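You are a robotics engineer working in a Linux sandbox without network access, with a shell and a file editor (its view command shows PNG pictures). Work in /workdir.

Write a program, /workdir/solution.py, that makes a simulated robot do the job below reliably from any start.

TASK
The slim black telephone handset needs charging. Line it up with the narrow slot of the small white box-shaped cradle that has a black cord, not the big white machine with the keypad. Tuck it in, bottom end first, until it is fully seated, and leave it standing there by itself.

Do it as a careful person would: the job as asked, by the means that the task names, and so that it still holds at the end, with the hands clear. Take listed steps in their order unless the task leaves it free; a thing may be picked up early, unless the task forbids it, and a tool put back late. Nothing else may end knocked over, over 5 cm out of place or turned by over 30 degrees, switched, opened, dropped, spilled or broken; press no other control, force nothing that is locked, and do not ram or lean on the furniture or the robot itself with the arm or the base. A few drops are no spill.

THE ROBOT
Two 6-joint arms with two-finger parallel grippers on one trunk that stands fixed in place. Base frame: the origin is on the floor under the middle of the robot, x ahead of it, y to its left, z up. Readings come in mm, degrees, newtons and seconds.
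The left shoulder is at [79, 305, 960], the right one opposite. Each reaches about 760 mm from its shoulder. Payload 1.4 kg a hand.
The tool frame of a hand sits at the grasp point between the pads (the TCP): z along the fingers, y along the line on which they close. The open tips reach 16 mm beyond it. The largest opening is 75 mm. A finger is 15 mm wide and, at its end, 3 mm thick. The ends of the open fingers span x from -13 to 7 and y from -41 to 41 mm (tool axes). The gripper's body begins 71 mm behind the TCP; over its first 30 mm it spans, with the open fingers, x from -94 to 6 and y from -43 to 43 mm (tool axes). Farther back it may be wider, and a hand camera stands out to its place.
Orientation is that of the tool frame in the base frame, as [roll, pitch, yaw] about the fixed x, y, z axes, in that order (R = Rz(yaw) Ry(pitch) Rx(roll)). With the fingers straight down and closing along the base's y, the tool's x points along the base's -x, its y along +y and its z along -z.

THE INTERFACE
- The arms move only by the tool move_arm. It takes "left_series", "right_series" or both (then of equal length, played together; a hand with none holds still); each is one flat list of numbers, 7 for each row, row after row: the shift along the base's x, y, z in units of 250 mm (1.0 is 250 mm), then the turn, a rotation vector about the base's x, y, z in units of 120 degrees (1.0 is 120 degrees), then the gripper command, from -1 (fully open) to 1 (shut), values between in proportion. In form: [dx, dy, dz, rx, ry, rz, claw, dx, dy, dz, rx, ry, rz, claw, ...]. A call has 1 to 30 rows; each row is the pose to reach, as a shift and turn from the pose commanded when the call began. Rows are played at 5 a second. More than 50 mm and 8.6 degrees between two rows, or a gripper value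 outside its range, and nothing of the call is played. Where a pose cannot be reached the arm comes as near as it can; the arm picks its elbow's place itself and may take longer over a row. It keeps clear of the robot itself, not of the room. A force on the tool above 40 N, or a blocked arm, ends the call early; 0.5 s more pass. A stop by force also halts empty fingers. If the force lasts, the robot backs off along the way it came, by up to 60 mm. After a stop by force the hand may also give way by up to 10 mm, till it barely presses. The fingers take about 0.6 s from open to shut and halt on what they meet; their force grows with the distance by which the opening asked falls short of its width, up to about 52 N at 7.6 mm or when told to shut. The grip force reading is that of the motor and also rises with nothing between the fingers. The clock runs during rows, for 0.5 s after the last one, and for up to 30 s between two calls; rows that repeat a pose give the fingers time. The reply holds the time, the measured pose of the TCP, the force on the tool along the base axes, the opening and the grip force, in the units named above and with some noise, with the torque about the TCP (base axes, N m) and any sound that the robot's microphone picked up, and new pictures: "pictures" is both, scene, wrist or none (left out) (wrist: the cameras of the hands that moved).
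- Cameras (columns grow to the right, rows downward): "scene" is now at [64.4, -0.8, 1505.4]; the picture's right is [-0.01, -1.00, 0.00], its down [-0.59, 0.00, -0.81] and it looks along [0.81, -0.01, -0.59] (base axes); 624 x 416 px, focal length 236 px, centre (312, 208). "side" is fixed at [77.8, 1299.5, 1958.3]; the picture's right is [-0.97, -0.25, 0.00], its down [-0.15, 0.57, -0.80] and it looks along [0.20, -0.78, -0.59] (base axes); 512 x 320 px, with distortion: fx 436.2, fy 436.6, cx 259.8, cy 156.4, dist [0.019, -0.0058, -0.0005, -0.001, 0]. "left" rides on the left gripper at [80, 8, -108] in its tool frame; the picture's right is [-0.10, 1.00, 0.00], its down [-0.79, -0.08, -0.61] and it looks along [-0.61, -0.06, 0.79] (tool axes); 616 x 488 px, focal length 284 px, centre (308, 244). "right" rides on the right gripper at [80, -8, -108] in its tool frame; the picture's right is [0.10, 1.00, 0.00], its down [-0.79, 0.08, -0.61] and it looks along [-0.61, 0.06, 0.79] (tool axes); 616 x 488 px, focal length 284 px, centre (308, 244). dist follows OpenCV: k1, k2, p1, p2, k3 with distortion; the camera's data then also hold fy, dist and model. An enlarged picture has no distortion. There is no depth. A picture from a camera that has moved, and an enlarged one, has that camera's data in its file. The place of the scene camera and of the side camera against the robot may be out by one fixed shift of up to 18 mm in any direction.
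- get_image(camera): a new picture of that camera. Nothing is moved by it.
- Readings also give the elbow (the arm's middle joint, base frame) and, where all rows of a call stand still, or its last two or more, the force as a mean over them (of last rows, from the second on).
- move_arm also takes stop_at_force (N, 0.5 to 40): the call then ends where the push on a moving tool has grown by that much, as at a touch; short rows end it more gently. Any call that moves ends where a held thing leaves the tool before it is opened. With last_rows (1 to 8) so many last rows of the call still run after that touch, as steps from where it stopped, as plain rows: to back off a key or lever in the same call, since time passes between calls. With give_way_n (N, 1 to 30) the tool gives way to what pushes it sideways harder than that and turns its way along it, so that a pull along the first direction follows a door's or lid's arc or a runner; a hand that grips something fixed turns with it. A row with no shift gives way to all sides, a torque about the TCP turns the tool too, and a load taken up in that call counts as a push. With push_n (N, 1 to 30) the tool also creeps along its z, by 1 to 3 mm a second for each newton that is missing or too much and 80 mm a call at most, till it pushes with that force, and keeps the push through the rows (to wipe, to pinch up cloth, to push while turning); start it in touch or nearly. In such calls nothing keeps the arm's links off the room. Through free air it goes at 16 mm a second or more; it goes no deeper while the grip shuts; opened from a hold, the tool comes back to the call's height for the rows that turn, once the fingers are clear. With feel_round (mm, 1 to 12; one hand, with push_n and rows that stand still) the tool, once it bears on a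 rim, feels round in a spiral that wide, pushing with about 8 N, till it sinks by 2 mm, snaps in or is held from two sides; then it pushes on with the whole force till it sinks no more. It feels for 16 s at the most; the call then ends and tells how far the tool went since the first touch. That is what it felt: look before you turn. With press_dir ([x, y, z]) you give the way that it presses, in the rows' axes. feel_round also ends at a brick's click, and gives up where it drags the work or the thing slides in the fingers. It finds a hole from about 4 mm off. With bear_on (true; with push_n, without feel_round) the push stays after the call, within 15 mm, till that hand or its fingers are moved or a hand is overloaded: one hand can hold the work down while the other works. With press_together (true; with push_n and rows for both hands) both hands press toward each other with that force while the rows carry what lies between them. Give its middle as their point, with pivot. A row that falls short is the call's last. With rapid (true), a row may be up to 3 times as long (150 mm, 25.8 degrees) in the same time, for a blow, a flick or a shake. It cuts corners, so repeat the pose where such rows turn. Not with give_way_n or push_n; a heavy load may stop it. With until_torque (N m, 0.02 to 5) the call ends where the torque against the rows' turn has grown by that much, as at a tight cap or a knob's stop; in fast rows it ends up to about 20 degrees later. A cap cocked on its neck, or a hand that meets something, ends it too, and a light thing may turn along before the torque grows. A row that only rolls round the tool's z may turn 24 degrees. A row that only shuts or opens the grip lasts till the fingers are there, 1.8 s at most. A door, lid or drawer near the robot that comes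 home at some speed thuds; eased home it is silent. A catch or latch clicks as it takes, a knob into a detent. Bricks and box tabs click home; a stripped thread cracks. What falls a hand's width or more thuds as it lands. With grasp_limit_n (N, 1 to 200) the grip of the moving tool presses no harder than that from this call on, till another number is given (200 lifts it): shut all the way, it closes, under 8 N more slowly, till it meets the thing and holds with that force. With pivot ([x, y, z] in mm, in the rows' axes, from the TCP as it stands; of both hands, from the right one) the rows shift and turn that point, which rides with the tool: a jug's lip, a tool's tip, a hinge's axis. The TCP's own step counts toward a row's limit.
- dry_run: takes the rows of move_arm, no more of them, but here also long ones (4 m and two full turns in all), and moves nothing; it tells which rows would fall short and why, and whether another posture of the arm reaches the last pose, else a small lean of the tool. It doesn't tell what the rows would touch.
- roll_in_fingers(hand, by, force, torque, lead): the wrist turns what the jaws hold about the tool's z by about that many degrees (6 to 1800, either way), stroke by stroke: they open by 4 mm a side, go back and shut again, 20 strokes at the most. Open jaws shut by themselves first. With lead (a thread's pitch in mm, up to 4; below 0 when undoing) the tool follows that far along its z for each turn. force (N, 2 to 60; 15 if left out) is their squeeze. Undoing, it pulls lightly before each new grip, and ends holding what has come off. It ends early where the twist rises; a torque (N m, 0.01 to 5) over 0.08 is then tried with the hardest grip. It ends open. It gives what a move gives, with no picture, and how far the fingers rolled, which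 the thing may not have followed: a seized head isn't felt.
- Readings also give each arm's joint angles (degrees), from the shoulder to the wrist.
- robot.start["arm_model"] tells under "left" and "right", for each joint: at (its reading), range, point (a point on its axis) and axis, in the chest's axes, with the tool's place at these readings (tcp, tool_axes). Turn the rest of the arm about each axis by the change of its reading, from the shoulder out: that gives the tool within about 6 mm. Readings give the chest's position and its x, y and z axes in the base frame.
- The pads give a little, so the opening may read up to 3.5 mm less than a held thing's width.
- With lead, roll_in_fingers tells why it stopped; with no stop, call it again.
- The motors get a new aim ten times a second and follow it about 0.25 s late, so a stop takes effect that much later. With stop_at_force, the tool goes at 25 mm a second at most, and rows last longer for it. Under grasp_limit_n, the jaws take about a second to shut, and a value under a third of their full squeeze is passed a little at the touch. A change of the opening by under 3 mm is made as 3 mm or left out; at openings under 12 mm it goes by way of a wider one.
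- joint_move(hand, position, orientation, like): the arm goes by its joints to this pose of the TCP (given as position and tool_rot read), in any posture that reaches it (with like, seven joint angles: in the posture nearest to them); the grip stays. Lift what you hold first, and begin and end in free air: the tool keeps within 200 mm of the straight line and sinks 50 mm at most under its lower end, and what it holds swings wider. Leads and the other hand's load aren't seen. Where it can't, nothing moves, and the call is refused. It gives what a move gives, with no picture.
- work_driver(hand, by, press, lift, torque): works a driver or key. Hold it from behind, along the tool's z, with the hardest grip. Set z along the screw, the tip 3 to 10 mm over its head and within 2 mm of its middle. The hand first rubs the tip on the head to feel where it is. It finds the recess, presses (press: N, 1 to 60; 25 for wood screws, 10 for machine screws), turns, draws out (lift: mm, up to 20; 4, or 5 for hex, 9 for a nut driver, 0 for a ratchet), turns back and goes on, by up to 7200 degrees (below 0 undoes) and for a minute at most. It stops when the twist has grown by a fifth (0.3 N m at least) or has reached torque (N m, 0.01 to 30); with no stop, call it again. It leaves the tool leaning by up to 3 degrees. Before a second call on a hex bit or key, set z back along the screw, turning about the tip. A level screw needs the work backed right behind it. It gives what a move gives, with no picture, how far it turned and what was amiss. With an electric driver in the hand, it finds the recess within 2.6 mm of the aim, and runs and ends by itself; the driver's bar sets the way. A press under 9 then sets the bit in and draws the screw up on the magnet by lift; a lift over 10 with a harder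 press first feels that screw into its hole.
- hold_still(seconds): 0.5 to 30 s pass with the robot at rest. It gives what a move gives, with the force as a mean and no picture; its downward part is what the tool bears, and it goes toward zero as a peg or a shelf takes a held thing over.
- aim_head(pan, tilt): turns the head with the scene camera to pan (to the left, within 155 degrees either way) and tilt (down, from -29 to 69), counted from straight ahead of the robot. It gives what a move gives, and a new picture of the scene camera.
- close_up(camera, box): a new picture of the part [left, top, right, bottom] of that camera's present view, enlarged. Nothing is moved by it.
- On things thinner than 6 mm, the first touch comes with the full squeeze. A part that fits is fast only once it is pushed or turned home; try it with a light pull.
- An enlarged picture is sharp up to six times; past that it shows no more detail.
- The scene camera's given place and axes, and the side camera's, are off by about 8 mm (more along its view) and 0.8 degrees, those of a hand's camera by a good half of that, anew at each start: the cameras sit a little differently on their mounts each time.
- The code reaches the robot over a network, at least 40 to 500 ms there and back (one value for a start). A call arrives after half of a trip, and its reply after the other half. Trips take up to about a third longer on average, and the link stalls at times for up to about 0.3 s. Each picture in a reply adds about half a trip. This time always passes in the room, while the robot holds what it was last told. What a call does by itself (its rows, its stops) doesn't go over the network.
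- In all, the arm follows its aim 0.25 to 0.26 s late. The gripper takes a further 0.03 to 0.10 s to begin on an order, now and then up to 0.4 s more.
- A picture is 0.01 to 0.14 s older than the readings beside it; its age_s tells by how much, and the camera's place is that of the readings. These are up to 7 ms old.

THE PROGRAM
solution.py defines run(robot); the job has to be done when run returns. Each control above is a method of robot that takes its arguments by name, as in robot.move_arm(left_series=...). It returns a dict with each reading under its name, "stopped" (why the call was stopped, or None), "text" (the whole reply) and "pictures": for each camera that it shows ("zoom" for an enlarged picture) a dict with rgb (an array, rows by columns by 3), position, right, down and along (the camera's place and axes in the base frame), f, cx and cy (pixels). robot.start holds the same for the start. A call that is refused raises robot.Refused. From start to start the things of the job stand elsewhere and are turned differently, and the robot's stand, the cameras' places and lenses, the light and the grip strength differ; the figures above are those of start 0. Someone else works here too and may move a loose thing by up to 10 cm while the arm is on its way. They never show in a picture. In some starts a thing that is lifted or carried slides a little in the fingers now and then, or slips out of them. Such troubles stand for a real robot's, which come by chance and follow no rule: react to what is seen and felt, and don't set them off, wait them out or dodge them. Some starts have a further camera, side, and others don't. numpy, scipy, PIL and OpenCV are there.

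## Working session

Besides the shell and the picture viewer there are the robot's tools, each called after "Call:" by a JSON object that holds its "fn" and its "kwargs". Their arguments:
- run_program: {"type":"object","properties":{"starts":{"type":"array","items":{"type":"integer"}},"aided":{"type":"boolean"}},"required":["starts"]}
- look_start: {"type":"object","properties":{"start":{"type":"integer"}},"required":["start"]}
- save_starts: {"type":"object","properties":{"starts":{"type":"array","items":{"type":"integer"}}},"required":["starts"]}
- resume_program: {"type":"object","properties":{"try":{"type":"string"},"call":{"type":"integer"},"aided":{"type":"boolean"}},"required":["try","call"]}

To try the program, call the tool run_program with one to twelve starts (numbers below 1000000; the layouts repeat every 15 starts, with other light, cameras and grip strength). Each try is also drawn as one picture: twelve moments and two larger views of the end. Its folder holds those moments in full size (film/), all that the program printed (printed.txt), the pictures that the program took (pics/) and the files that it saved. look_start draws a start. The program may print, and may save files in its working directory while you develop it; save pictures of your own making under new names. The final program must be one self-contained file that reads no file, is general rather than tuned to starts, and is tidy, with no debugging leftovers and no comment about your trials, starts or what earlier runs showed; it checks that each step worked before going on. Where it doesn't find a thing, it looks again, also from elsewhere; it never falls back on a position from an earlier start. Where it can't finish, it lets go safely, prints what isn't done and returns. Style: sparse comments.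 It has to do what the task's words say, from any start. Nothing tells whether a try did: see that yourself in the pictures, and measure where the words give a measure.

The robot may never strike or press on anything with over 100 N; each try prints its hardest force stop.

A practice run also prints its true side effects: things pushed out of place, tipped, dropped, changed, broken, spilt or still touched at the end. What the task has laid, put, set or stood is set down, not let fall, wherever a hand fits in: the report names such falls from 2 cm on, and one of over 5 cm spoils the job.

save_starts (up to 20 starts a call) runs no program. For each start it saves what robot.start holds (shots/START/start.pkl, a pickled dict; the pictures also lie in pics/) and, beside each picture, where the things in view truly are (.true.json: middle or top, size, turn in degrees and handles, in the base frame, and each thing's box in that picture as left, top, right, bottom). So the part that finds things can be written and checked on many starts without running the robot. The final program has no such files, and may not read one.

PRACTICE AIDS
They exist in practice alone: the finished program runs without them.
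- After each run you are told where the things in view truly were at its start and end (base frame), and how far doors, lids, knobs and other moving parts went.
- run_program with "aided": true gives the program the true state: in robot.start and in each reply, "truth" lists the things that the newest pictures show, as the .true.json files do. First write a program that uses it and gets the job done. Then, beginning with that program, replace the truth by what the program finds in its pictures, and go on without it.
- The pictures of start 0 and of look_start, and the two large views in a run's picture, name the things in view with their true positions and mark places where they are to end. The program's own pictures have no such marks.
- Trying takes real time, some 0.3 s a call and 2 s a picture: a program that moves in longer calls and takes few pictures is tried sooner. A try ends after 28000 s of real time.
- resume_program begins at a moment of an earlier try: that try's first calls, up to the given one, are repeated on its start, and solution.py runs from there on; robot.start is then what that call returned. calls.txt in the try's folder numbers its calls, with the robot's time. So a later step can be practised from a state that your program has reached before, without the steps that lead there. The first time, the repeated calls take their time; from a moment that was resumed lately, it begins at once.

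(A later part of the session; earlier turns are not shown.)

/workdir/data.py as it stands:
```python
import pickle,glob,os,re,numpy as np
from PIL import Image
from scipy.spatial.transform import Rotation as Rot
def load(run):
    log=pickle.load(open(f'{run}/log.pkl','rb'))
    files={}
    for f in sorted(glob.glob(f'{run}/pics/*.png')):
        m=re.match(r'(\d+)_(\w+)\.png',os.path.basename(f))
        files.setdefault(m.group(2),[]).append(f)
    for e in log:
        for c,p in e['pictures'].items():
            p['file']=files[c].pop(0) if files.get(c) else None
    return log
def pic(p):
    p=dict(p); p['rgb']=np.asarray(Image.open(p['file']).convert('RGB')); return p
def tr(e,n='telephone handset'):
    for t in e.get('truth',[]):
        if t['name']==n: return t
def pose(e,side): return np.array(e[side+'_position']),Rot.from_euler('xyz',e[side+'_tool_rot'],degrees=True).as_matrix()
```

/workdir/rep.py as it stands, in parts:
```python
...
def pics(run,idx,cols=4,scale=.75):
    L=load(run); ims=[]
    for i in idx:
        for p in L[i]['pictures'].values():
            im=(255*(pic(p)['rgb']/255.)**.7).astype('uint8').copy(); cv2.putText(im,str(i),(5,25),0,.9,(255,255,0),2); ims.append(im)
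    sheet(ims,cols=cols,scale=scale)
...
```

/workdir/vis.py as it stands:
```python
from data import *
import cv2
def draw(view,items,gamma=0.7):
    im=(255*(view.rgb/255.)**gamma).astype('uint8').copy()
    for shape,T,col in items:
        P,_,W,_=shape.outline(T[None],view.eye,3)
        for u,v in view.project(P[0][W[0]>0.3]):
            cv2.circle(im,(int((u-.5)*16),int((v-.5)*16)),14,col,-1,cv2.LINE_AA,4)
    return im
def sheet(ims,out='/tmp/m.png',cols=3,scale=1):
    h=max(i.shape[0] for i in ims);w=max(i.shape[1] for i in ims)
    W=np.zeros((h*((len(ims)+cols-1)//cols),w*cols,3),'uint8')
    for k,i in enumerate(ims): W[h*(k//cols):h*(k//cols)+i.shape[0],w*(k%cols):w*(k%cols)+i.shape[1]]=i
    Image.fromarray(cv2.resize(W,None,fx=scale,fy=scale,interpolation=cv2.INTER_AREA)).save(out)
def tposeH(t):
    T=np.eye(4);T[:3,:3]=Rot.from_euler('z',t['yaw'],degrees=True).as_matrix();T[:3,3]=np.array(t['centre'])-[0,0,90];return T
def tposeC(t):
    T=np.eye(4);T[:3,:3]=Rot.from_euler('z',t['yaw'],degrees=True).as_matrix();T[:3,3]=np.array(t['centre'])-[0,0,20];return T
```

```bash
cd /workdir && cat src/e_eyes.py src/e_space.py src/f_job.py
```

```text
class Camera:
    def __init__(self, robot, name):
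        self.robot, self.name = robot, name
        self.view = None

    def look(self):
        self.view = View(self.robot.get_image(camera=self.name)["pictures"][self.name])
        return self.view

    def zoom(self, centre, radius):
        """An enlarged view of a ball about the centre."""
        size = self.view.size
        uv = self.view.project(centre + radius * np.r_[np.eye(3), -np.eye(3)] @ self.view.T[:3, :3].T)
        low, high = np.clip(uv.min(0), 0, size), np.clip(uv.max(0), 0, size)
        span = size * np.clip(((high - low) / size).max(), 1 / 6, 0.98)
        corner = np.clip((low + high - span) / 2, 0, size - span)
        box = [int(v) for v in np.r_[corner, corner + span]]
        return View(self.robot.close_up(camera=self.name, box=box)["pictures"]["zoom"])

    def locate(self, shape, views, stances, cells, blockers=()):
        """Scan the views for the thing, and return the likely pose that a close look confirms best."""
        hull, mistakable = (CRADLE_HULL, (0, 90)) if shape is CRADLE else (shape, (0,))
        depth, lean = (8, 0.6) if self.name == "scene" else (25, 3)
        found = [(score, T, view) for view in views for score, T in hull.scan(view, stances, cells, blockers)]
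        likely = []
        for (_, T, view), angle in itertools.product(sorted(found, key=lambda item: -item[0])[:6], mistakable):
            T = hull.fit([view], [T @ yawed(angle)], (depth, 5, lean, 6), (hull.coarse, 2, 1.1), blockers, first=600)
            likely.append((shape.support(view, T, blockers) * min(shape.tint(view, T, blockers), 0.6), T))
        tried = []
        for _, T in sorted(likely, key=lambda item: -item[0]):
            if all(norm(T[:3, 3] - other[:3, 3]) > 15 for _, other in tried):
                view = self.zoom(at(T, shape.middle), shape.radius + 25)
                starts = [T, T @ yawed(180)] * 2 if shape is HANDSET else [T, T]
                T = shape.fit([view], starts, (0.6 * depth, 5, lean, 7), (2, 1, 0.6), blockers)
                tried.append((shape.trust(view, T, blockers), T))
                note('locate', self.name, shape is HANDSET, T, shape.support(view, T, blockers), shape.tint(view, T, blockers))
                if tried[-1][0] > 0.9 or len(tried) == 3:
                    break
        support, T = max(tried, key=lambda item: item[0], default=(0, None))
        return T if support > SURE else None

    def grounded(self, T, height):
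        """The pose moved along the line of sight to the given height."""
        sight = T[:3, 3] - self.view.eye
        return shifted(T, sight * (height - T[2, 3]) / sight[2])


def turned_like(T, angles):
    return pose(T[:3, :3], np.zeros(3)) @ yawed(np.array(angles))


def cells_about(point, reach, heights=(-30, 0, 30)):
    steps = np.arange(-reach, reach + 1, CELL)
    return np.r_[point[:2], COUNTER] + np.array(list(itertools.product(steps, steps, heights)))


class Station:
    """A pose of the free hand, and where its camera last saw the cradle from there."""

    def __init__(self, tool):
        self.tool, self.cradle = tool, None


def relief(a, b, level, blockers):
    """Points on the counter and on what stands there, from the parallax between two views."""
    along = unit((b.eye - a.eye) * (1, 1, 0))
    v, u = np.mgrid[-360:360:2.0, -560:560:2.0]
    grid = (600, 130, level) + u[..., None] * along + v[..., None] * np.cross(UP, along)
    layers = [view.sample(np.dstack([16 * np.sqrt(smooth(view.rgb, 0.6)), view.uncovered(blockers)]), view.project(grid))
              for view in (a, b)]
    seen = np.minimum(layers[0][..., 3], layers[1][..., 3]) > 0.99
    first, second = (layer[..., :3].astype(np.uint8) for layer in layers)
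    greys = [np.where(seen, image[..., 1], 110) for image in (first, second)]
    flow = cv2.DISOpticalFlow_create(cv2.DISOPTICAL_FLOW_PRESET_MEDIUM).calc(*greys, None)
    rows, columns = 8 * np.argwhere(seen[::8, ::8]).T
    marks = np.c_[columns, rows].astype(np.float32)
    warp = cv2.findHomography(marks + flow[rows, columns], marks, cv2.RANSAC, 0.4)[0]
    matcher = cv2.StereoSGBM_create(-8, 32, 5, P1=600, P2=3000, disp12MaxDiff=1, uniquenessRatio=8,
                                    speckleWindowSize=150, speckleRange=1, mode=cv2.STEREO_SGBM_MODE_HH)
    second = cv2.warpPerspective(second, warp, seen.shape[::-1])
    second[~seen] = first[~seen]
    parallax = matcher.compute(first, second) / 8
    points = grid + (parallax / (norm(b.eye - a.eye) + parallax))[..., None] * (a.eye - grid)
    return points[seen] + (COUNTER - level) * UP


class Space:
    """The free space over the counter, in cubes of 10 mm."""

    def __init__(self, points):
        self.corner = np.array([150, -550, COUNTER - 15])
        count = np.histogramdd((points - self.corner) / 10, [range(81), range(126), range(36)])[0]
        solid = count[..., ::-1].cumsum(2)[..., ::-1] >= 6
        solid[..., :3] = solid[..., 3:4]
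        self.distance = 10 * ndimage.distance_transform_edt(~solid)
        self.bare = ndimage.uniform_filter(1.0 * (count[..., :3].sum(2) > 10), 13) > 0.88

    def clearance(self, balls):
        """How far the balls (x, y, z, radius) keep from all that stands on the counter."""
        cubes = np.moveaxis((balls[..., :3] - self.corner) / 10 - 0.5, -1, 0)
        return (ndimage.map_coordinates(self.distance, cubes, order=1, mode="nearest") - balls[..., 3]).min(-1)

    def spots(self):
        """Places on the counter with room to stand the handset."""
        cubes = 5 * np.argwhere((self.bare & (self.distance[..., 2] > 70))[::5, ::5])
        return np.c_[self.corner[:2] + 10 * cubes + 5, np.full(len(cubes), COUNTER)]


def side_grip(side, dip):
    """A hold on the standing handset, as near to its middle as the camera under the hand allows."""
    R = pointing(side, dip)
    return pose(R, np.clip(65 - (R @ LENS)[2], 115, 135) * UP)


GRIPS = np.array([side_grip(side, dip) for side in (0, 90, 180, 270) for dip in range(0, 31, 6)])


class Job:
    def __init__(self, robot):
        self.robot, self.state = robot, dict(robot.start)
        self.arms = {side: Arm(self, side) for side in ("left", "right")}
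        self.cameras = {name: Camera(robot, name) for name in ("scene", "left", "right")}
        self.head = self.cameras["scene"]
        self.handset = self.cradle = self.space = None
        self.hand = self.helper = self.grip = None
        self.stations = []

    def hands(self):
        return [(HAND, arm.pose, 15) for arm in self.arms.values()]

    def survey(self):
        """Find the handset and the cradle on the counter."""
        for arm in self.arms.values():
            arm.park()
        self.head.view = View(self.robot.aim_head(pan=-3, tilt=44)["pictures"]["scene"])
        views = [self.head.zoom(np.array([590, y, 980.0]), 215) for y in (-130, 190)]
        cells = cells_about((600, 30), 420, [-8])
        cells = cells[abs(cells[:, 0] - 600) <= 240]
        handset = self.head.locate(HANDSET, views, STANDING, cells, self.hands())
        if handset is None:
            raise Setback("the handset isn't in sight")
        cradle = self.head.locate(CRADLE, views, CRADLE_TURNS, cells, self.hands() + [(HANDSET, handset, 2)])
        if cradle is None:
            raise Setback("the cradle isn't in sight")
        handset = self.head.grounded(handset, cradle[2, 3])
        first = self.head.zoom(np.array([560, 90, 960.0]), 330)
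        self.head.view = View(self.robot.aim_head(pan=38, tilt=44)["pictures"]["scene"])
        second = self.head.zoom(np.array([560, 90, 960.0]), 330)
        points = relief(first, second, cradle[2, 3], [(HANDSET, handset, 15)])
        note('relief', points.astype('float16'))
        self.space = Space(points)
        self.handset, self.cradle = (level(shifted(T, (COUNTER - T[2, 3]) * UP)) for T in (handset, cradle))
        note('survey', self.handset, self.cradle)

    def ease(self, places):
        """The degrees or millimetres to spare, for each arm, each place of the handset and each grip."""
        tools = places[:, None] @ GRIPS
        table = np.zeros((2,) + tools.shape[:2])
        for row, arm in zip(table, self.arms.values()):
            row[:] = np.minimum(arm.room(tools), 25)
            for probe in (backed(tools, -20), backed(tools, 25), shifted(tools, (LIFT + 10) * UP)):
                row[row > 0] = np.minimum(row[row > 0], arm.room(probe[row > 0]))
            for back in (0, 70, 140):
                balls = arm.skeleton(before(tools[row > 0], back))
                row[row > 0] = np.minimum(row[row > 0], self.space.clearance(balls))
        return table

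    def plan(self):
        """Choose an arm and a grip. Return a place to stand the handset first, if no grip does for both ends."""
        goals = shifted(self.cradle, FLOOR * UP) @ yawed(np.array([0, 180]))
        pick, put = self.ease(self.handset[None]), self.ease(goals)
        ease, cost = np.minimum(pick, put), 0
        direct = ease.max() > 6
        if not direct:
            goals = np.concatenate([shifted(yawed(np.arange(0, 360, 15)), spot) for spot in self.space.spots()])
            there = self.ease(goals)
            onward = np.minimum(there, put.max(1, keepdims=True)).max((0, 2))
            ease = np.minimum(np.minimum(pick, there), onward[:, None])
            shift, twist = offsets(self.handset, goals)
            cost = (0.04 * norm(shift, axis=1) + 0.05 * norm(twist, axis=1) - onward)[:, None]
        if ease.max() < 1:
            raise Setback("no arm can take the handset to the cradle")
        merit = np.where(ease > min(6, ease.max() - 1), ease - 35 * GRIPS[:, 2, 2] - cost, -np.inf)
        arm, goal, grip = np.unravel_index(np.argmax(merit), merit.shape)
        self.hand, self.helper = np.roll(list(self.arms.values()), arm)
        self.grip = GRIPS[grip]
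        note('plan', self.hand.side, direct, goals[goal], grip // 6 * 90, grip % 6 * 6, ease[arm, goal, grip])
        if direct:
            self.cradle = alike(self.cradle, goals[goal])
            return None
        return goals[goal]

    def grasp_pose(self, back=0.0):
        return before(self.handset @ self.grip, back)

    def refit(self, surveyed):
        """Tell by the hand's own camera where the hand will meet the handset."""
        view, palm = self.cameras[self.hand.side].look(), [(PALM, self.hand.pose, 2)]
        guesses = [self.handset] + [shifted(surveyed, z * UP) for z in (-15, 0, 15)]
        T = HANDSET.fit([view], [T @ yawed(angle) for T in guesses for angle in (0, 180)], (12, 12, 3, 5),
                        (3, 1.5, 0.8), palm, self.grip_point, 3000)
        note('refit', T, HANDSET.support(view, T, palm), HANDSET.tint(view, T, palm))
        if HANDSET.trust(view, T, palm) < SURE:
            raise Setback("the handset isn't where it was")
        self.handset = shifted(self.handset, at(T, self.grip_point) - at(self.handset, self.grip_point))

    def pick_up(self):
        hand, surveyed = self.hand, self.handset
        hand.travel(self.grasp_pose(140))
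        self.refit(surveyed)
        for back in (70, 15, 0, 0):
            hand.settle(self.grasp_pose(back), 4, tries=3)
            self.refit(surveyed)
            miss = (inv(hand.pose) @ self.grasp_pose())[:3, 3]
            if (abs(miss) < (8, 4, 8)).all():
                break
        hand.set_claw(SHUT)
        width = 28 if abs(self.grip[1, 1]) > 0.5 else 50
        if abs(hand.reading("grip_width") - width + 1) > 5:
            raise Setback("the fingers didn't get a proper hold")
        self.handset = level(self.held(), self.grip_point)
        self.cradle[2, 3] = self.handset[2, 3]
        self.lift()

    def lift(self):
        """Raise the handset's foot well over the cradle's rim, however it slides in the fingers."""
        for _ in range(4):
            missing = self.cradle[2, 3] + LIFT - self.held()[2, 3]
            if missing < 15:
                return
            self.hand.settle(shifted(self.hand.pose, missing * UP), 12, tries=2)
            self.check_hold()
        raise Setback("the handset can't be lifted clear")

    def check_hold(self):
        view, palm, held = self.cameras[self.hand.side].look(), [(PALM, self.hand.pose, 2)], self.held()
        starts = [shifted(held, -slide * held[:3, 2]) @ yawed(angle) for slide in (0, 15, 30, 45) for angle in (0, 180)]
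        T = HANDSET.fit([view], starts, (4, 6, 2, 2), (3, 1.5, 0.8), palm, self.grip_point, 1500)
        slide = (held - T)[:3, 3] @ held[:3, 2]
        note('hold', T, HANDSET.support(view, T, palm), HANDSET.tint(view, T, palm), slide)
        if HANDSET.trust(view, T, palm) > SURE and slide > 8:
            self.grip = shifted(self.grip, slide * UP)

    @property
    def grip_point(self):
        return self.grip[:3, 3]

    def held(self):
        return self.hand.pose @ inv(self.grip)

    def over_slot(self, height):
        """The tool's pose with the handset upright and its foot that high over the cradle's base."""
        return shifted(self.cradle, height * UP) @ self.grip

    def choose_stations(self):
        """Two poses from which the free hand's camera sees the slot, clear of the working arm."""
        arm, target = self.helper, at(self.cradle, RIM * UP)
        options = np.array(list(itertools.product(range(90, 166, 5), (21, 25, 30), (420, 490, 560),
                                                  (-32, -16, 0, 16, 32))), float)
        side, rise, distance, swing = options.T
        sights = np.array([pointing(arm.sign * a, -b)[:, 2] for a, b in zip(side, rise)])
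        R = np.array([pointing(a, b) for a, b in zip(arm.sign * side + 180 + swing, rise + 15)])
        tools = pose(R, target + distance[:, None] * sights - R @ LENS)
        room = arm.room(tools)
        top = self.over_slot(LIFT)
        working = self.hand.skeleton(np.array([top, self.over_slot(FLOOR), backed(top, 70)])).reshape(-1, 4)[:, :3]
        usable = (room > 2) & (tools[:, 2, 3] > CLEAR)
        for i in np.flatnonzero(usable):
            usable[i] = (gap(working, target, at(tools[i], LENS)).min() > 45
                         and norm(arm.skeleton(tools[i, None])[0, :, None, :3] - working, axis=-1).min() > 200)
        if not usable.any():
            raise Setback("the free hand can't get a view of the cradle")
        ease = np.where(usable, 0.4 * np.minimum(room, 20) - 0.02 * distance - 0.1 * abs(swing), -np.inf)
        first = np.argmax(ease - 0.8 * side)
        apart = abs(side - side[first])
        second = np.argmax(ease + np.minimum(apart, 45))
        self.stations = [Station(tools[first]), Station(tools[second])]
        note('stations', options[first], options[second], room[first], room[second], apart[second])

    def go_to_station(self):
        self.helper.rise()
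        self.helper.move(self.stations[0].tool, 130, wait=2)
        self.cameras[self.helper.side].look()

    def handset_now(self):
        return self.held() if self.hand.holding else self.handset

    def find_cradle(self):
        camera = self.cameras[self.helper.side]
        views, cells = [camera.zoom(at(self.cradle, RIM * UP), 210)], cells_about(self.cradle[:3, 3], 120)
        for stances in (turned_like(self.cradle, (-7, 0, 7)), CRADLE_TURNS):
            T = camera.locate(CRADLE, views, stances, cells, [(HAND, self.hand.pose, 0)])
            if T is not None:
                self.stations[0].cradle = alike(T, self.cradle)
                return
        raise Setback("the cradle isn't where it was")

    def cradle_view(self):
        """A close view from the present station, with its camera placed in the cradle's own frame."""
        camera, station = self.cameras[self.helper.side], self.stations[0]
        for search in (station.cradle is None, True):
            if search:
                self.find_cradle()
            T = station.cradle
            frame = T @ inv(self.cradle)
            blockers = [(HAND, frame @ self.hand.pose, 5), (HANDSET, frame @ self.handset_now(), 4)]
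            view = camera.zoom(at(T, 102 * UP), 122)
            T = CRADLE.fit([view], [T, T], (6, 3, 1.5, 2), (1.6, 0.8, 0.5), blockers, first=500)
            note('cradle_view', camera.name, T, CRADLE.support(view, T, blockers))
            if CRADLE.support(view, T, blockers) > (SURE if search else 0.88):
                station.cradle, view.T = T, inv(T) @ view.T
                return view
        raise Setback("the cradle can't be made out")

    def sight_roughly(self):
        """Tell from one wide view where the cradle is against the handset in the hand."""
        self.find_cradle()
        view, cradle = self.cameras[self.helper.side].view, self.stations[0].cradle
        starts = [self.held(), cradle @ inv(self.cradle) @ self.held()] * 2
        blockers = [(PALM, self.helper.pose, 2), (CRADLE_HULL, cradle, 0)]
        handset = HANDSET.fit([view], starts, (15, 15, 4, 4), (5, 2.5, 1.2), blockers, first=3000)
        note('rough', cradle, handset, HANDSET.support(view, handset, blockers))
        offset = inv(cradle) @ handset
        if abs(rotvec(cradle[:3, :3] @ self.cradle[:3, :3].T)[2]) > 10:
            self.cradle = level(cradle)
        self.cradle[:3, 3] += at(self.held(), self.grip_point) - at(self.cradle @ offset, self.grip_point)

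    def measure(self):
        """The handset's pose in the cradle's frame, from two sides."""
        frame = inv(self.cradle)
        guess = frame @ self.handset_now()
        blockers = [(CRADLE_HULL, np.eye(4), 0) if guess[2, 3] < RIM - 5 else (CRADLE, np.eye(4), 0),
                    (HAND, frame @ self.hand.pose, 3)]
        views = [self.cradle_view()]
        self.stations.reverse()
        self.go_to_station()
        views.append(self.cradle_view())
        starts = [guess, guess @ yawed(180)]
        for spread in ((5, 5, 3, 3), (15, 12, 4, 4)):
            T = HANDSET.fit(views, starts * 2, spread, (3, 1.5, 0.7), blockers, first=2000)
            support = [HANDSET.support(view, T, blockers) for view in views]
            starts.append(T)
            if min(support) > 0.85:
                break
        note('measure', T, guess, support)
        if np.mean(support) < 0.6:
            raise Setback("the handset can't be made out over the cradle")
        return alike(T, guess)

    def track(self):
        """Measure, and correct the hold and the cradle's place so that they agree with it."""
        T = self.measure()
        tool = self.hand.pose
        self.cradle[:3, 3] += tool[:3, 3] - at(self.cradle @ T, self.grip_point)
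        self.grip = inv(self.cradle @ T) @ tool
        return T

    def carry(self):
        for _ in range(3):
            self.helper.park()
            self.hand.settle(self.over_slot(LIFT), 8, 80, tries=2)
            self.choose_stations()
            self.go_to_station()
            self.sight_roughly()
            if norm((self.over_slot(LIFT) - self.hand.pose)[:2, 3]) < 45:
                return
        raise Setback("the handset didn't get over the cradle")

    def line_up(self):
        for _ in range(6):
            self.hand.settle(self.over_slot(RIM + 22), 3, 40, tries=2)
            T = self.track()
            turned = rotvec(T[:3, :3])
            if norm(T[:2, 3]) < 5 and norm(turned[:2]) < 2.5 and abs(turned[2]) < 4:
                return

    def seat(self):
        for _ in range(5):
            self.line_up()
            self.hand.lower(self.over_slot(FLOOR - 12))
            T = self.track()
            if T[2, 3] < FLOOR + 9 and tilt(T) < 3.5:
                return
            self.hand.move(shifted(self.hand.pose, (RIM + 30 - T[2, 3]) * UP), 40)
        raise Setback("the handset doesn't go into the slot")

    def set_down(self, place):
        self.hand.settle(shifted(place, LIFT * UP) @ self.grip, 10, 80)
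        self.hand.settle(shifted(place, 30 * UP) @ self.grip, 5, 40, tries=2)
        self.hand.lower(shifted(place, -70 * UP) @ self.grip)
        self.release()

    def release(self):
        self.handset = self.held()
        self.hand.set_claw(OPEN)
        self.withdraw()

    def withdraw(self):
        self.hand.move(shifted(backed(self.hand.pose, 55), 45 * UP), 50)
        self.hand.move(shifted(backed(self.hand.pose, 30), 70 * UP))

    def seated(self):
        T = self.measure()
        return abs(T[2, 3] - FLOOR) < 5 and norm(T[:2, 3]) < 10 and tilt(T) < 6

    def let_go(self):
        """Leave the handset standing where it was taken from, if it is still held, and open the hand."""
        if self.hand is None:
            return
        if self.hand.holding:
            self.helper.park()
            self.lift()
            self.set_down(self.handset)
        if self.hand.claw == SHUT:
            self.hand.set_claw(OPEN)
        if self.hand.low:
            self.withdraw()


def run(robot):
    job = Job(robot)
    for _ in range(7):
        try:
            job.survey()
            halfway = job.plan()
            job.pick_up()
            if halfway is not None:
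                job.set_down(halfway)
                continue
            job.carry()
            job.seat()
            job.release()
            if job.seated():
                for arm in job.arms.values():
                    arm.park()
                print("The handset stands in its cradle.")
                return
        except Setback as setback:
            print(f"Setback: {setback}.")
            note('setback', str(setback))
            try:
                job.let_go()
            except Setback as setback:
                print(f"Setback: {setback}.")
    print("Not done: the handset isn't seated in its cradle.")
```

```bash
cd /workdir && cat rep.py trk.py build.sh devlog.py; ls runs | tail -30; ls runs/014_start71 runs/014_start71/film | head -60
```

```text
import sys
from vis import *
from lib import *
import lib
from data import pose as dpose
np.set_printoptions(suppress=True,precision=1,linewidth=200)
def fmt(x):
    if isinstance(x,np.ndarray) and x.shape==(4,4):
        R=x[:3,:3]; y=heading(R[:,0]); w=rotvec(R@yawed(-y)[:3,:3])
        return '<%.1f %.1f %.1f y%.0f t%.1f,%.1f>'%(*x[:3,3],y,w[0],w[1])
    if isinstance(x,(float,np.floating)): return '%.2f'%x
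    if isinstance(x,(list,tuple)): return '['+' '.join(fmt(v) for v in x)+']'
    return str(x)
def truth(L,i):
    h=c=None
    for e in L[i::-1]:
        h=h or tr(e); c=c or tr(e,'phone cradle')
        if h and c: return h,c
    return h,c
def report(run,moves=False,a=0,b=9999,skip=()):
    skip=('relief',) if moves else ('move','relief','cradle_view')
    L=load(run); N=pickle.load(open(run+'/notes.pkl','rb'))
    for i,e in enumerate(L):
        if not a<=i<=b: continue
        if moves and e['call']=='move_arm':
            k=[k for k in e['kw'] if 'series' in k][0]; side=k.split('_')[0]; r=np.reshape(e['kw'][k],(-1,7))
            print(f"  {i} t{e['clock']:.0f} {side[0]} d{r[-1,:3]*250} w{r[-1,3:6]*120} n{len(r)} -> {np.array(e[side+'_position'])} g{e[side+'_grip_width']} {e['stopped'] or ''}")
        for n in N:
            if n[0]==i and n[1] not in skip:
                h,c=truth(L,i); s=''
                if h and n[1] in('survey','refit','hold'): s=f" TRUE H{h['centre']} y{h['yaw']}"+(f" C{c['centre']} y{c['yaw']}" if n[1]=='survey' else '')
                if h and n[1]=='measure':
                    rel=at(inv(tposeC(c)),np.array(h['centre'])); s=f" TRUE t{h['tilt']} y{h['yaw']-c['yaw']} err{at(n[2],[0,0,90])-rel}"
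                print(i,' '.join(fmt(x) for x in n[1:]),s)
    print('end clock',[e['clock'] for e in L if 'clock' in e][-1])
def pics(run,idx,cols=4,scale=.75):
    L=load(run); ims=[]
    for i in idx:
        for p in L[i]['pictures'].values():
            im=(255*(pic(p)['rgb']/255.)**.7).astype('uint8').copy(); cv2.putText(im,str(i),(5,25),0,.9,(255,255,0),2); ims.append(im)
    sheet(ims,cols=cols,scale=scale)
def overlay(run,idx,cols=4,scale=1,crop=None):
    L=load(run); N=pickle.load(open(run+'/notes.pkl','rb')); ims=[]
    for i in idx:
        p=list(L[i]['pictures'].values())[0]; v=View(pic(p)); items=[]
        for n in N:
            if n[0]==i:
                if n[1] in('refit','hold'): items.append((HANDSET,n[2]))
                if n[1]=='locate': items.append((HANDSET if n[3] else CRADLE,n[4]))
                if n[1]=='cradle_view': items.append((CRADLE,n[3]))
        im=(255*(v.rgb/255.)**.65).astype('uint8').copy()
        for S,T in items:
            P,_,W,_=S.outline(T[None],v.eye,3)
            for u,w in v.project(P[0][S.seen(v,T,(),3)&(W[0]>.3)]): cv2.circle(im,(int((u-.5)*16),int((w-.5)*16)),14,(0,255,0),-1,cv2.LINE_AA,4)
        if crop: im=im[crop[1]:crop[3],crop[0]:crop[2]].copy()
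        cv2.putText(im,str(i),(5,25),0,.9,(255,255,0),2); ims.append(im)
    sheet(ims,cols=cols,scale=scale)
if __name__=='__main__':
    A=sys.argv; report(A[1],len(A)>2 and A[2]=='m',*map(int,A[3:5]))
from rep import *
def trk(run):
    L=load(run); last=None
    for i,e in enumerate(L):
        h,c=tr(e),tr(e,'phone cradle')
        if h or c:
            cur=(h and (list(h['centre']),h['yaw'],h.get('tilt')),c and (list(c['centre']),c['yaw'],c.get('tilt')))
            if cur!=last: print(i,e['call'],cur)
            last=cur
if __name__=='__main__': trk(sys.argv[1])
#!/bin/sh
cd /workdir
cat src/*.py > lib.py; echo 'def note(*a): pass' >> lib.py
if [ "$1" = final ]; then cat src/*.py | grep -v "^ *note(" > solution.py; else cat src/*.py devlog.py > solution.py; fi
python3 -m py_compile solution.py && wc -l solution.py

import pickle as _pk, traceback as _tb, time as _tm
_LOG=[]; _NOTES=[]
def note(*a):
    _NOTES.append((len(_LOG)-1,)+tuple(x.copy() if isinstance(x,np.ndarray) else x for x in a))
class _Spy:
    def __init__(s,robot):
        s._r=robot; s.Refused=robot.Refused; s.start=robot.start; s._note('start',{},robot.start)
    def _note(s,name,kw,r):
        e={k:v for k,v in r.items() if k!='pictures'}
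        e['call']=name; e['kw']=kw
        e['pictures']={c:{k:v for k,v in p.items() if k!='rgb'} for c,p in r.get('pictures',{}).items()}
        _LOG.append(e)
    def __getattr__(s,name):
        f=getattr(s._r,name)
        def g(**kw):
            r=f(**kw); s._note(name,kw,r); return r
        return g
_run=run
def run(robot):
    del _LOG[:],_NOTES[:]
    spy=_Spy(robot)
    try: _run(spy)
    finally:
        _pk.dump(_LOG,open('log.pkl','wb')); _pk.dump(_NOTES,open('notes.pkl','wb'))
010_start35
010_start41
010_start42
010_start45
010_start47
010_start52
011_start45
011_start49
011_start51
011_start52
011_start54
011_start55
011_start56
011_start57
012_start45
012_start51
012_start54
012_start56
012_start58
012_start63
013_start2
013_start45
013_start52
013_start56
014_start45
014_start56
014_start62
014_start65
014_start67
014_start71
runs/014_start71:
calls.txt
film
film.png
log.pkl
notes.pkl
pics
printed.txt
solution.py

runs/014_start71/film:
00_0s.png
01_11s.png
02_22s.png
03_33s.png
04_46s.png
05_59s.png
06_68s.png
07_77s.png
08_85s.png
09_96s.png
10_104s.png
11_111s.png
```

```bash
cd /workdir && python3 rep.py runs/014_start71 | cut -c1-200 | head -60; python3 trk.py runs/014_start71 | head -60
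```

```text
9 locate scene True <587.2 160.0 908.4 y138 t-0.9,1.3> 0.92 1.00 
10 locate scene False <554.8 -101.1 905.4 y1 t0.4,0.0> 0.94 0.96 
13 survey <589.9 160.8 915.0 y138 t0.0,0.0> <554.8 -101.1 915.0 y1 t0.0,0.0>  TRUE H[593.0, 154.0, 1005.0] y135.0 C[550.0, -110.0, 935.0] y0.0
13 plan right False <405.0 -45.0 915.0 y165 t0.0,0.0> 270 0 13.65 
16 refit <617.2 165.8 912.3 y139 t3.7,-4.9> 0.98 0.95  TRUE H[593.0, 154.0, 1005.0] y135.0
19 refit <602.3 149.5 913.4 y140 t-2.4,0.9> 1.00 1.00  TRUE H[593.0, 154.0, 1005.0] y135.0
22 refit <599.5 151.2 915.8 y141 t-2.6,1.3> 0.96 0.92  TRUE H[593.0, 154.0, 1005.0] y135.0
24 refit <609.9 160.0 916.1 y134 t0.5,-2.2> 0.95 0.94  TRUE H[593.0, 154.0, 1005.0] y135.0
26 setback the handset slipped out of the fingers 
34 locate scene True <357.3 202.6 903.8 y-157 t0.1,0.1> 0.54 0.96 
35 locate scene True <466.9 -41.0 903.7 y-178 t0.2,-1.5> 0.52 0.91 
36 locate scene True <343.7 -198.3 908.2 y-3 t-0.6,-0.4> 0.52 0.51 
36 setback the handset isn't in sight 
40 locate scene True <355.3 201.3 907.4 y-157 t0.2,-0.2> 0.50 0.96 
41 locate scene True <460.0 -41.5 904.1 y-178 t-0.0,-0.3> 0.52 0.88 
42 locate scene True <743.2 85.4 900.2 y151 t-0.5,-1.2> 0.48 0.72 
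42 setback the handset isn't in sight 
46 locate scene True <352.8 202.2 908.2 y-159 t0.3,0.2> 0.49 0.96 
47 locate scene True <425.9 -38.3 922.7 y-180 t0.3,0.0> 0.57 0.91 
48 locate scene True <745.7 85.2 898.3 y150 t-0.3,-1.0> 0.50 0.74 
48 setback the handset isn't in sight 
52 locate scene True <444.4 -39.8 893.2 y-174 t0.2,-0.1> 0.54 0.95 
53 locate scene True <353.7 199.4 912.2 y31 t0.9,-0.0> 0.46 0.80 
54 locate scene True <743.1 85.2 899.9 y151 t-0.5,-0.6> 0.46 0.68 
54 setback the handset isn't in sight 
58 locate scene True <746.7 85.8 897.2 y150 t-0.6,-1.4> 0.50 0.73 
59 locate scene True <332.6 -189.8 917.4 y-2 t0.9,0.9> 0.52 0.50 
60 locate scene True <354.5 200.8 909.6 y-158 t-0.1,-0.0> 0.49 0.97 
60 setback the handset isn't in sight 
64 locate scene True <334.5 -191.6 911.5 y-2 t1.3,1.8> 0.53 0.51 
65 locate scene True <470.2 -40.7 901.5 y-177 t0.4,-1.4> 0.54 0.91 
66 locate scene True <749.1 89.1 896.5 y-6 t0.5,-1.3> 0.44 0.68 
66 setback the handset isn't in sight 
end clock 104.1
0 start (([593.0, 154.0, 1005.0], 135.0, 0), ([550.0, -110.0, 935.0], 0.0, 0))
25 move_arm (([592.0, 155.0, 1005.0], 135.0, 1), ([550.0, -110.0, 935.0], 0.0, 0))
26 move_arm (([569.0, 279.0, 929.0], 167.0, 90), ([550.0, -110.0, 935.0], 0.0, 0))
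30 move_arm (([569.0, 279.0, 929.0], 167.0, 90), None)
```

```bash
cd /workdir && python3 rep.py runs/014_start71 m 14 31 | cut -c1-220; python3 -c "
from rep import *
L=load('runs/014_start71')
for i in (25,26): print(L[i]['text'][:1500]); print()
pics('runs/014_start71',[16,19,22,24],cols=2,scale=.9)"
```

```text
  14 t28 r d[186.3 475.1  32.4] w[ 16.6 -39.3  46.2] n17 -> [ 521.9   92.4 1226.2] g75.1 
14 move right [-1.9  5.2 -3.8] 0.90 [37.4 23.4 64.8  1.6 79.1  0.2] [1.2 6.4 5.6 3.9 3.2 3.1] 
  15 t30 r d[  2.6  -7.8 -86.8] w[-0.9  0.9 -0.4] n6 -> [ 529.3   90.7 1131.7] g75.1 
15 move right [  5.5   3.5 -17.3] 0.71 [ 36.7  22.9  85.8 -17.1  78.4  -0.2] [1.2 6.4 5.7 3.9 3.2 3.1] 
16 refit <617.2 165.8 912.3 y139 t3.7,-4.9> 0.98 0.95  TRUE H[593.0, 154.0, 1005.0] y135.0
  17 t33 r d[ 44.   30.6 -26.1] w[ 2.1 -1.5 -0.2] n6 -> [ 566.   118.8 1115. ] g75.1 
17 move right [-6.5 -1.3 19. ] 1.25 [ 36.7  33.9  75.6 -20.7  78.6   0.2] [1.2 6.4 5.7 3.9 3.2 2.7] 
  18 t34 r d[  6.9   1.  -19. ] w[-1.2  0.4 -0.1] n2 -> [ 574.3  120.3 1096.1] g75.1 
18 move right [1.8 0.2 0.1] 0.37 [ 36.4  36.3  75.1 -21.6  78.3  -0.2] [1.2 6.4 5.7 3.9 3.2 2.4] 
19 refit <602.3 149.5 913.4 y140 t-2.4,0.9> 1.00 1.00  TRUE H[593.0, 154.0, 1005.0] y135.0
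  20 t38 r d[ 21.9  27.8 -40.5] w[-0.2  1.3 -0.3] n5 -> [ 598.9  143.9 1055.8] g75.1 
20 move right [ 1.4 -3.3 -3. ] 0.69 [ 36.9  46.5  66.4 -22.4  79.1   0.2] [1.7 6.4 5.7 3.9 3.  2.1] 
  21 t39 r d[-2.5  4.3  3.1] w[-0.1 -0.8  1. ] n2 -> [ 596.8  149.2 1059.6] g75.1 
21 move right [-0.7  2.   0.8] 0.50 [ 37.2  46.8  65.6 -22.5  78.7  -0.1] [1.7 6.4 5.7 3.9 2.6 1.8] 
22 refit <599.5 151.2 915.8 y141 t-2.6,1.3> 0.96 0.92  TRUE H[593.0, 154.0, 1005.0] y135.0
  23 t42 r d[ 6.7  7.3 -9. ] w[ 0.2  0.5 -1. ] n2 -> [ 603.6  156.3 1053.4] g75.1 
23 move right [ 1.  -1.1  2.8] 0.85 [ 37.5  49.8  61.8 -21.8  79.4   0.1] [1.7 6.4 5.7 3.9 3.  1.8] 
24 refit <609.9 160.0 916.1 y134 t0.5,-2.2> 0.95 0.94  TRUE H[593.0, 154.0, 1005.0] y135.0
  25 t46 r d[0. 0. 0.] w[0. 0. 0.] n5 -> [ 603.7  156.7 1053.8] g50.0 
  26 t49 r d[-0.  0. 85.] w[ 0. -0. -0.] n8 -> [ 603.7  156.7 1133.5] g0.0 stopped in row 8 (right hand): the held thing left the tool; the commanded pose is now the measured one
26 move right [ 0.   0.  -5.3] 0.60 [37.6 50.8 41.4 -2.3 79.7  0.1] [1.7 6.4 5.7 3.9 3.  1.8] 
26 setback the handset slipped out of the fingers 
  27 t51 r d[0. 0. 0.] w[0. 0. 0.] n5 -> [ 603.7  156.8 1133.3] g75.1 
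  28 t53 r d[-39.8 -45.5  49.4] w[ 0.1 -0.1  0.3] n8 -> [ 567.4  114.  1178.6] g75.1 
28 move right [ 0.6 -2.   0.3] 0.59 [36.2 34.3 59.4 -3.8 78.1  0.1] [1.3 6.1 5.2 3.9 2.1 1.8] 
  29 t54 r d[-16.  -19.5  65.4] w[-0.1  0.2 -0. ] n4 -> [ 551.2   94.8 1238.4] g75.1 
29 move right [  3.8   3.1 -10.2] 0.30 [35.5 33.  46.4 11.4 77.4  0.1] [1.3 4.6 5.4 3.9 2.1 1.8] 
  30 t59 r d[-211.2 -475.1  -38.1] w[-17.   36.6 -46. ] n18 -> [ 335.9 -383.5 1209.4] g75.1 
30 move right [-4.1 -3.5  9.4] 0.28 [-25.2 -12.8  70.9  73.8  71.  -16.8] [1.3 4.6 5.4 3.9 2.1 1.8] 
end clock 104.1
clock: 45.9
left_position: [336.6, 380.6, 1199.3]
left_tool_rot: [179.8, 49.3, 180.0]
left_contact_force: [0.6, 1.1, 1.6]
left_mean force: [0.62, 1.1, 1.97]
left_moment: [0.0, 0.03, -0.03]
left_grip_width: 75.1
left_grasp_force: 0.1
left_joint angles: [-24.1, -13.1, 0.0, 73.1, 73.2, 72.2, -16.2]
left_elbow: [24.1, 284.0, 1217.1]
right_position: [603.7, 156.7, 1053.8]
right_tool_rot: [23.9, 89.8, 71.7]
right_contact_force: [-6.0, -5.3, 0.5]
right_mean force: [-6.49, -5.42, -0.35]
right_moment: [0.04, -0.05, 0.03]
right_grip_width: 50.0
right_grasp_force: 49.4
right_joint angles: [37.7, 49.8, 0.0, 61.6, -21.6, 79.9, 0.1]
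right_elbow: [235.1, -164.9, 1130.0]
right joints allow a turn about the tool's z of: [110.0, -110.0]
chest position: [-0.2, 0.0, 959.8]
chest axes: [[1.0, 0.0, 0.0], [0.0, 1.0, 0.0], [0.0, 0.0, 1.0]]
head pan, tilt: [38.0, 44.0]

clock: 48.6
left_position: [336.6, 380.8, 1199.3]
left_tool_rot: [179.8, 49.3, 180.0]
left_contact_force: [0.4, 0.4, -0.5]
left_moment: [-0.01, -0.02, -0.03]
left_grip_width: 75.1
left_grasp_force: 0.0
left_joint angles: [-24.1, -13.1, 0.0, 73.1, 73.2, 72.1, -16.2]
left_elbow: [24.1, 284.0, 1217.1]
right_position: [603.7, 156.7, 1133.5]
right_tool_rot: [59.4, 89.9, 107.3]
right_contact_force: [2.1, 2.0, 1.1]
right_moment: [0.02, 0.05, -0.01]
right_grip_width: 0.0
right_grasp_force: 38.9
right_joint angles: [37.6, 50.8, 0.0, 41.4, -2.3, 79.7, 0.1]
right_elbow: [238.0, -163.0, 1127.1]
right joints allow a turn about the tool's z of: [110.0, -110.0]
chest position: [-0.2, 0.0, 959.8]
chest axes: [[1.0, 0.0, 0.0], [0.0, 1.0, 0.0], [0.0, 0.0, 1.0]]
head pan, tilt: [38.0, 44.0]
stopped in row 8 (right hand): the held thing left the tool; the commanded pose is now the measured one
```

View /workdir/runs/014_start71/film.png

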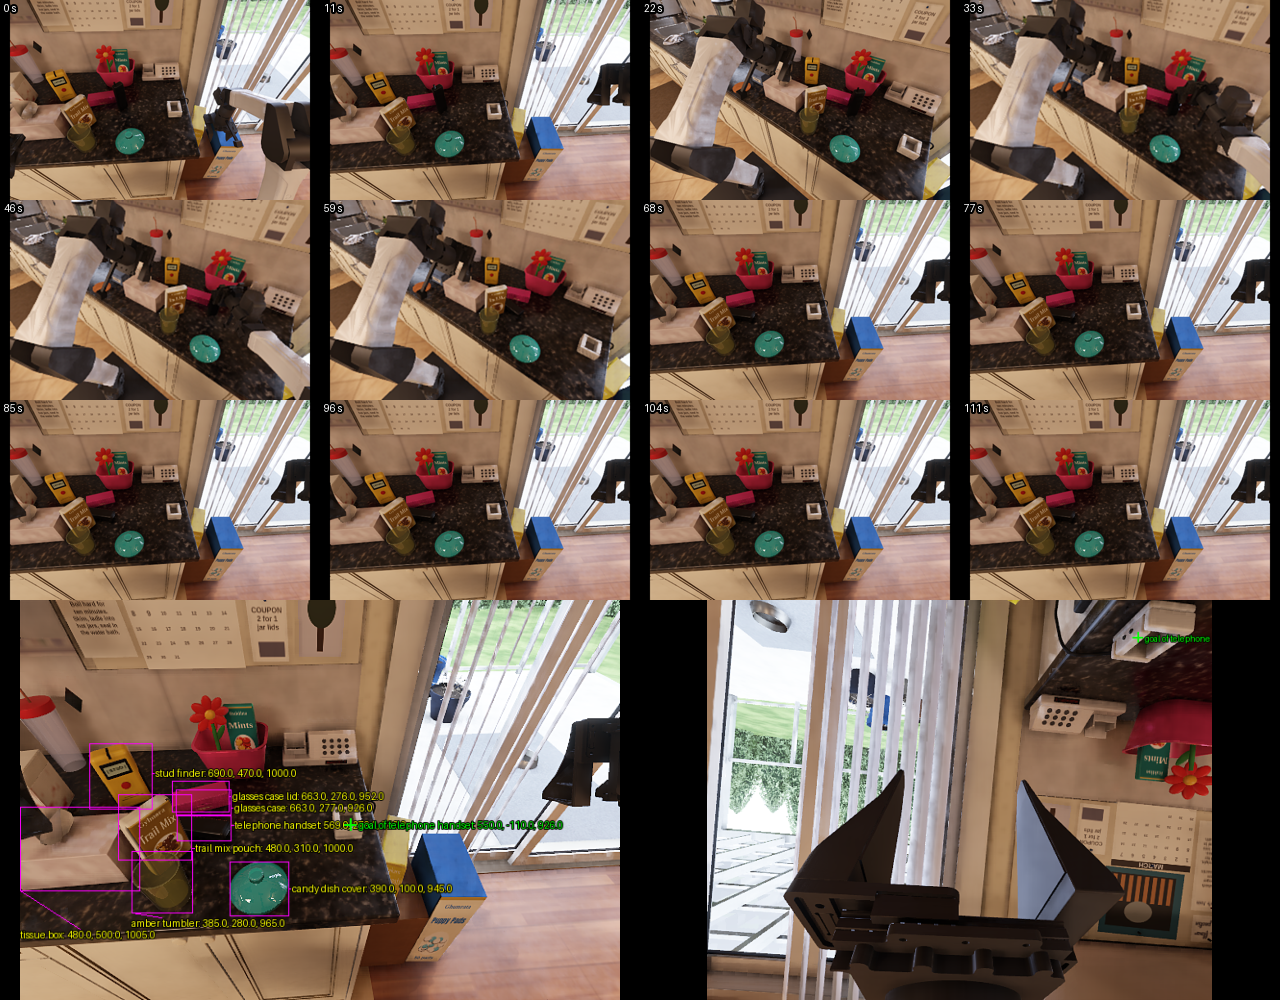

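```bash
cd /workdir && python3 rep.py runs/014_start67 | grep -v "locate scene" | cut -c1-200 | head -40; python3 trk.py runs/014_start67 | head -30
```

```text
13 survey <521.1 159.6 915.0 y87 t0.0,0.0> <543.0 -106.6 915.0 y1 t0.0,0.0>  TRUE H[534.0, 158.0, 1005.0] y81.0 C[550.0, -110.0, 935.0] y0.0
13 plan right True <543.0 -106.6 927.0 y1 t0.0,0.0> 0 0 20.08 
16 refit <524.1 154.7 918.1 y83 t2.6,2.6> 1.00 0.98  TRUE H[534.0, 158.0, 1005.0] y81.0
18 refit <524.7 142.7 921.2 y-95 t-0.4,2.1> 0.82 0.24  TRUE H[534.0, 158.0, 1005.0] y81.0
18 setback the handset isn't where it was 
31 survey <522.1 159.9 915.0 y96 t0.0,0.0> <542.3 -106.5 915.0 y1 t0.0,0.0>  TRUE H[534.0, 158.0, 1005.0] y81.0 C[550.0, -110.0, 935.0] y0.0
31 plan left True <542.3 -106.5 927.0 y1 t0.0,0.0> 270 0 16.93 
34 refit <541.0 146.8 921.8 y97 t-2.6,-2.6> 1.00 0.99  TRUE H[534.0, 158.0, 1005.0] y81.0
36 refit <530.7 148.0 928.7 y95 t-3.3,1.5> 0.97 0.86  TRUE H[534.0, 158.0, 1005.0] y81.0
38 refit <532.4 149.4 926.8 y93 t-3.0,-1.3> 0.99 0.85  TRUE H[534.0, 158.0, 1005.0] y81.0
40 refit <529.9 150.2 927.6 y87 t-2.7,-0.4> 0.94 0.87  TRUE H[534.0, 158.0, 1005.0] y81.0
41 setback the fingers didn't get a proper hold 
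44 hold <531.1 150.1 1000.3 y95 t-1.8,-1.1> 0.94 0.82 -1.57  TRUE H[534.0, 156.0, 1077.0] y81.0
68 survey <524.1 161.9 915.0 y89 t0.0,0.0> <542.0 -106.6 915.0 y1 t0.0,0.0>  TRUE H[538.0, 161.0, 1005.0] y86.0 C[550.0, -110.0, 935.0] y0.0
68 plan left True <542.0 -106.6 927.0 y1 t0.0,0.0> 270 0 16.73 
71 refit <536.4 146.1 928.3 y88 t-4.1,0.7> 0.99 0.98  TRUE H[538.0, 161.0, 1005.0] y86.0
73 refit <536.0 150.3 928.1 y89 t-3.0,-0.5> 0.99 0.91  TRUE H[538.0, 161.0, 1005.0] y86.0
75 refit <534.4 152.3 928.5 y89 t-3.0,-0.7> 1.00 0.89  TRUE H[538.0, 161.0, 1005.0] y86.0
77 refit <537.6 152.9 926.2 y92 t-3.0,-3.4> 0.94 0.91  TRUE H[538.0, 161.0, 1005.0] y86.0
79 setback the handset slipped out of the fingers 
89 setback the handset isn't in sight 
95 setback the handset isn't in sight 
101 setback the handset isn't in sight 
107 setback the handset isn't in sight 
end clock 181.4
0 start (([534.0, 158.0, 1005.0], 81.0, 0), ([550.0, -110.0, 935.0], 0.0, 0))
41 move_arm (([534.0, 156.0, 1006.0], 81.0, 1), ([550.0, -110.0, 935.0], 0.0, 0))
42 move_arm (([529.0, 159.0, 1063.0], 81.0, 4), ([550.0, -110.0, 935.0], 0.0, 0))
43 move_arm (([534.0, 156.0, 1077.0], 81.0, 1), ([550.0, -110.0, 935.0], 0.0, 0))
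45 move_arm (([535.0, 156.0, 1092.0], 81.0, 1), ([550.0, -110.0, 935.0], 0.0, 0))
46 move_arm (([530.0, 159.0, 1038.0], 86.0, 2), ([550.0, -110.0, 935.0], 0.0, 0))
47 move_arm (([533.0, 160.0, 1031.0], 86.0, 2), ([550.0, -110.0, 935.0], 0.0, 0))
48 move_arm (([533.0, 158.0, 1026.0], 86.0, 2), ([550.0, -110.0, 935.0], 0.0, 0))
49 move_arm (([533.0, 159.0, 1019.0], 86.0, 2), ([550.0, -110.0, 935.0], 0.0, 0))
50 move_arm (([533.0, 159.0, 1014.0], 86.0, 2), ([550.0, -110.0, 935.0], 0.0, 0))
51 move_arm (([533.0, 158.0, 1008.0], 86.0, 2), ([550.0, -110.0, 935.0], 0.0, 0))
52 move_arm (([535.0, 158.0, 1006.0], 86.0, 2), ([550.0, -110.0, 935.0], 0.0, 0))
53 move_arm (([534.0, 159.0, 1006.0], 86.0, 3), ([550.0, -110.0, 935.0], 0.0, 0))
54 move_arm (([538.0, 161.0, 1005.0], 86.0, 0), ([550.0, -110.0, 935.0], 0.0, 0))
78 move_arm (([538.0, 159.0, 1005.0], 86.0, 1), ([550.0, -110.0, 935.0], 0.0, 0))
79 move_arm (([624.0, 229.0, 961.0], 126.0, 70), ([550.0, -110.0, 935.0], 0.0, 0))
```

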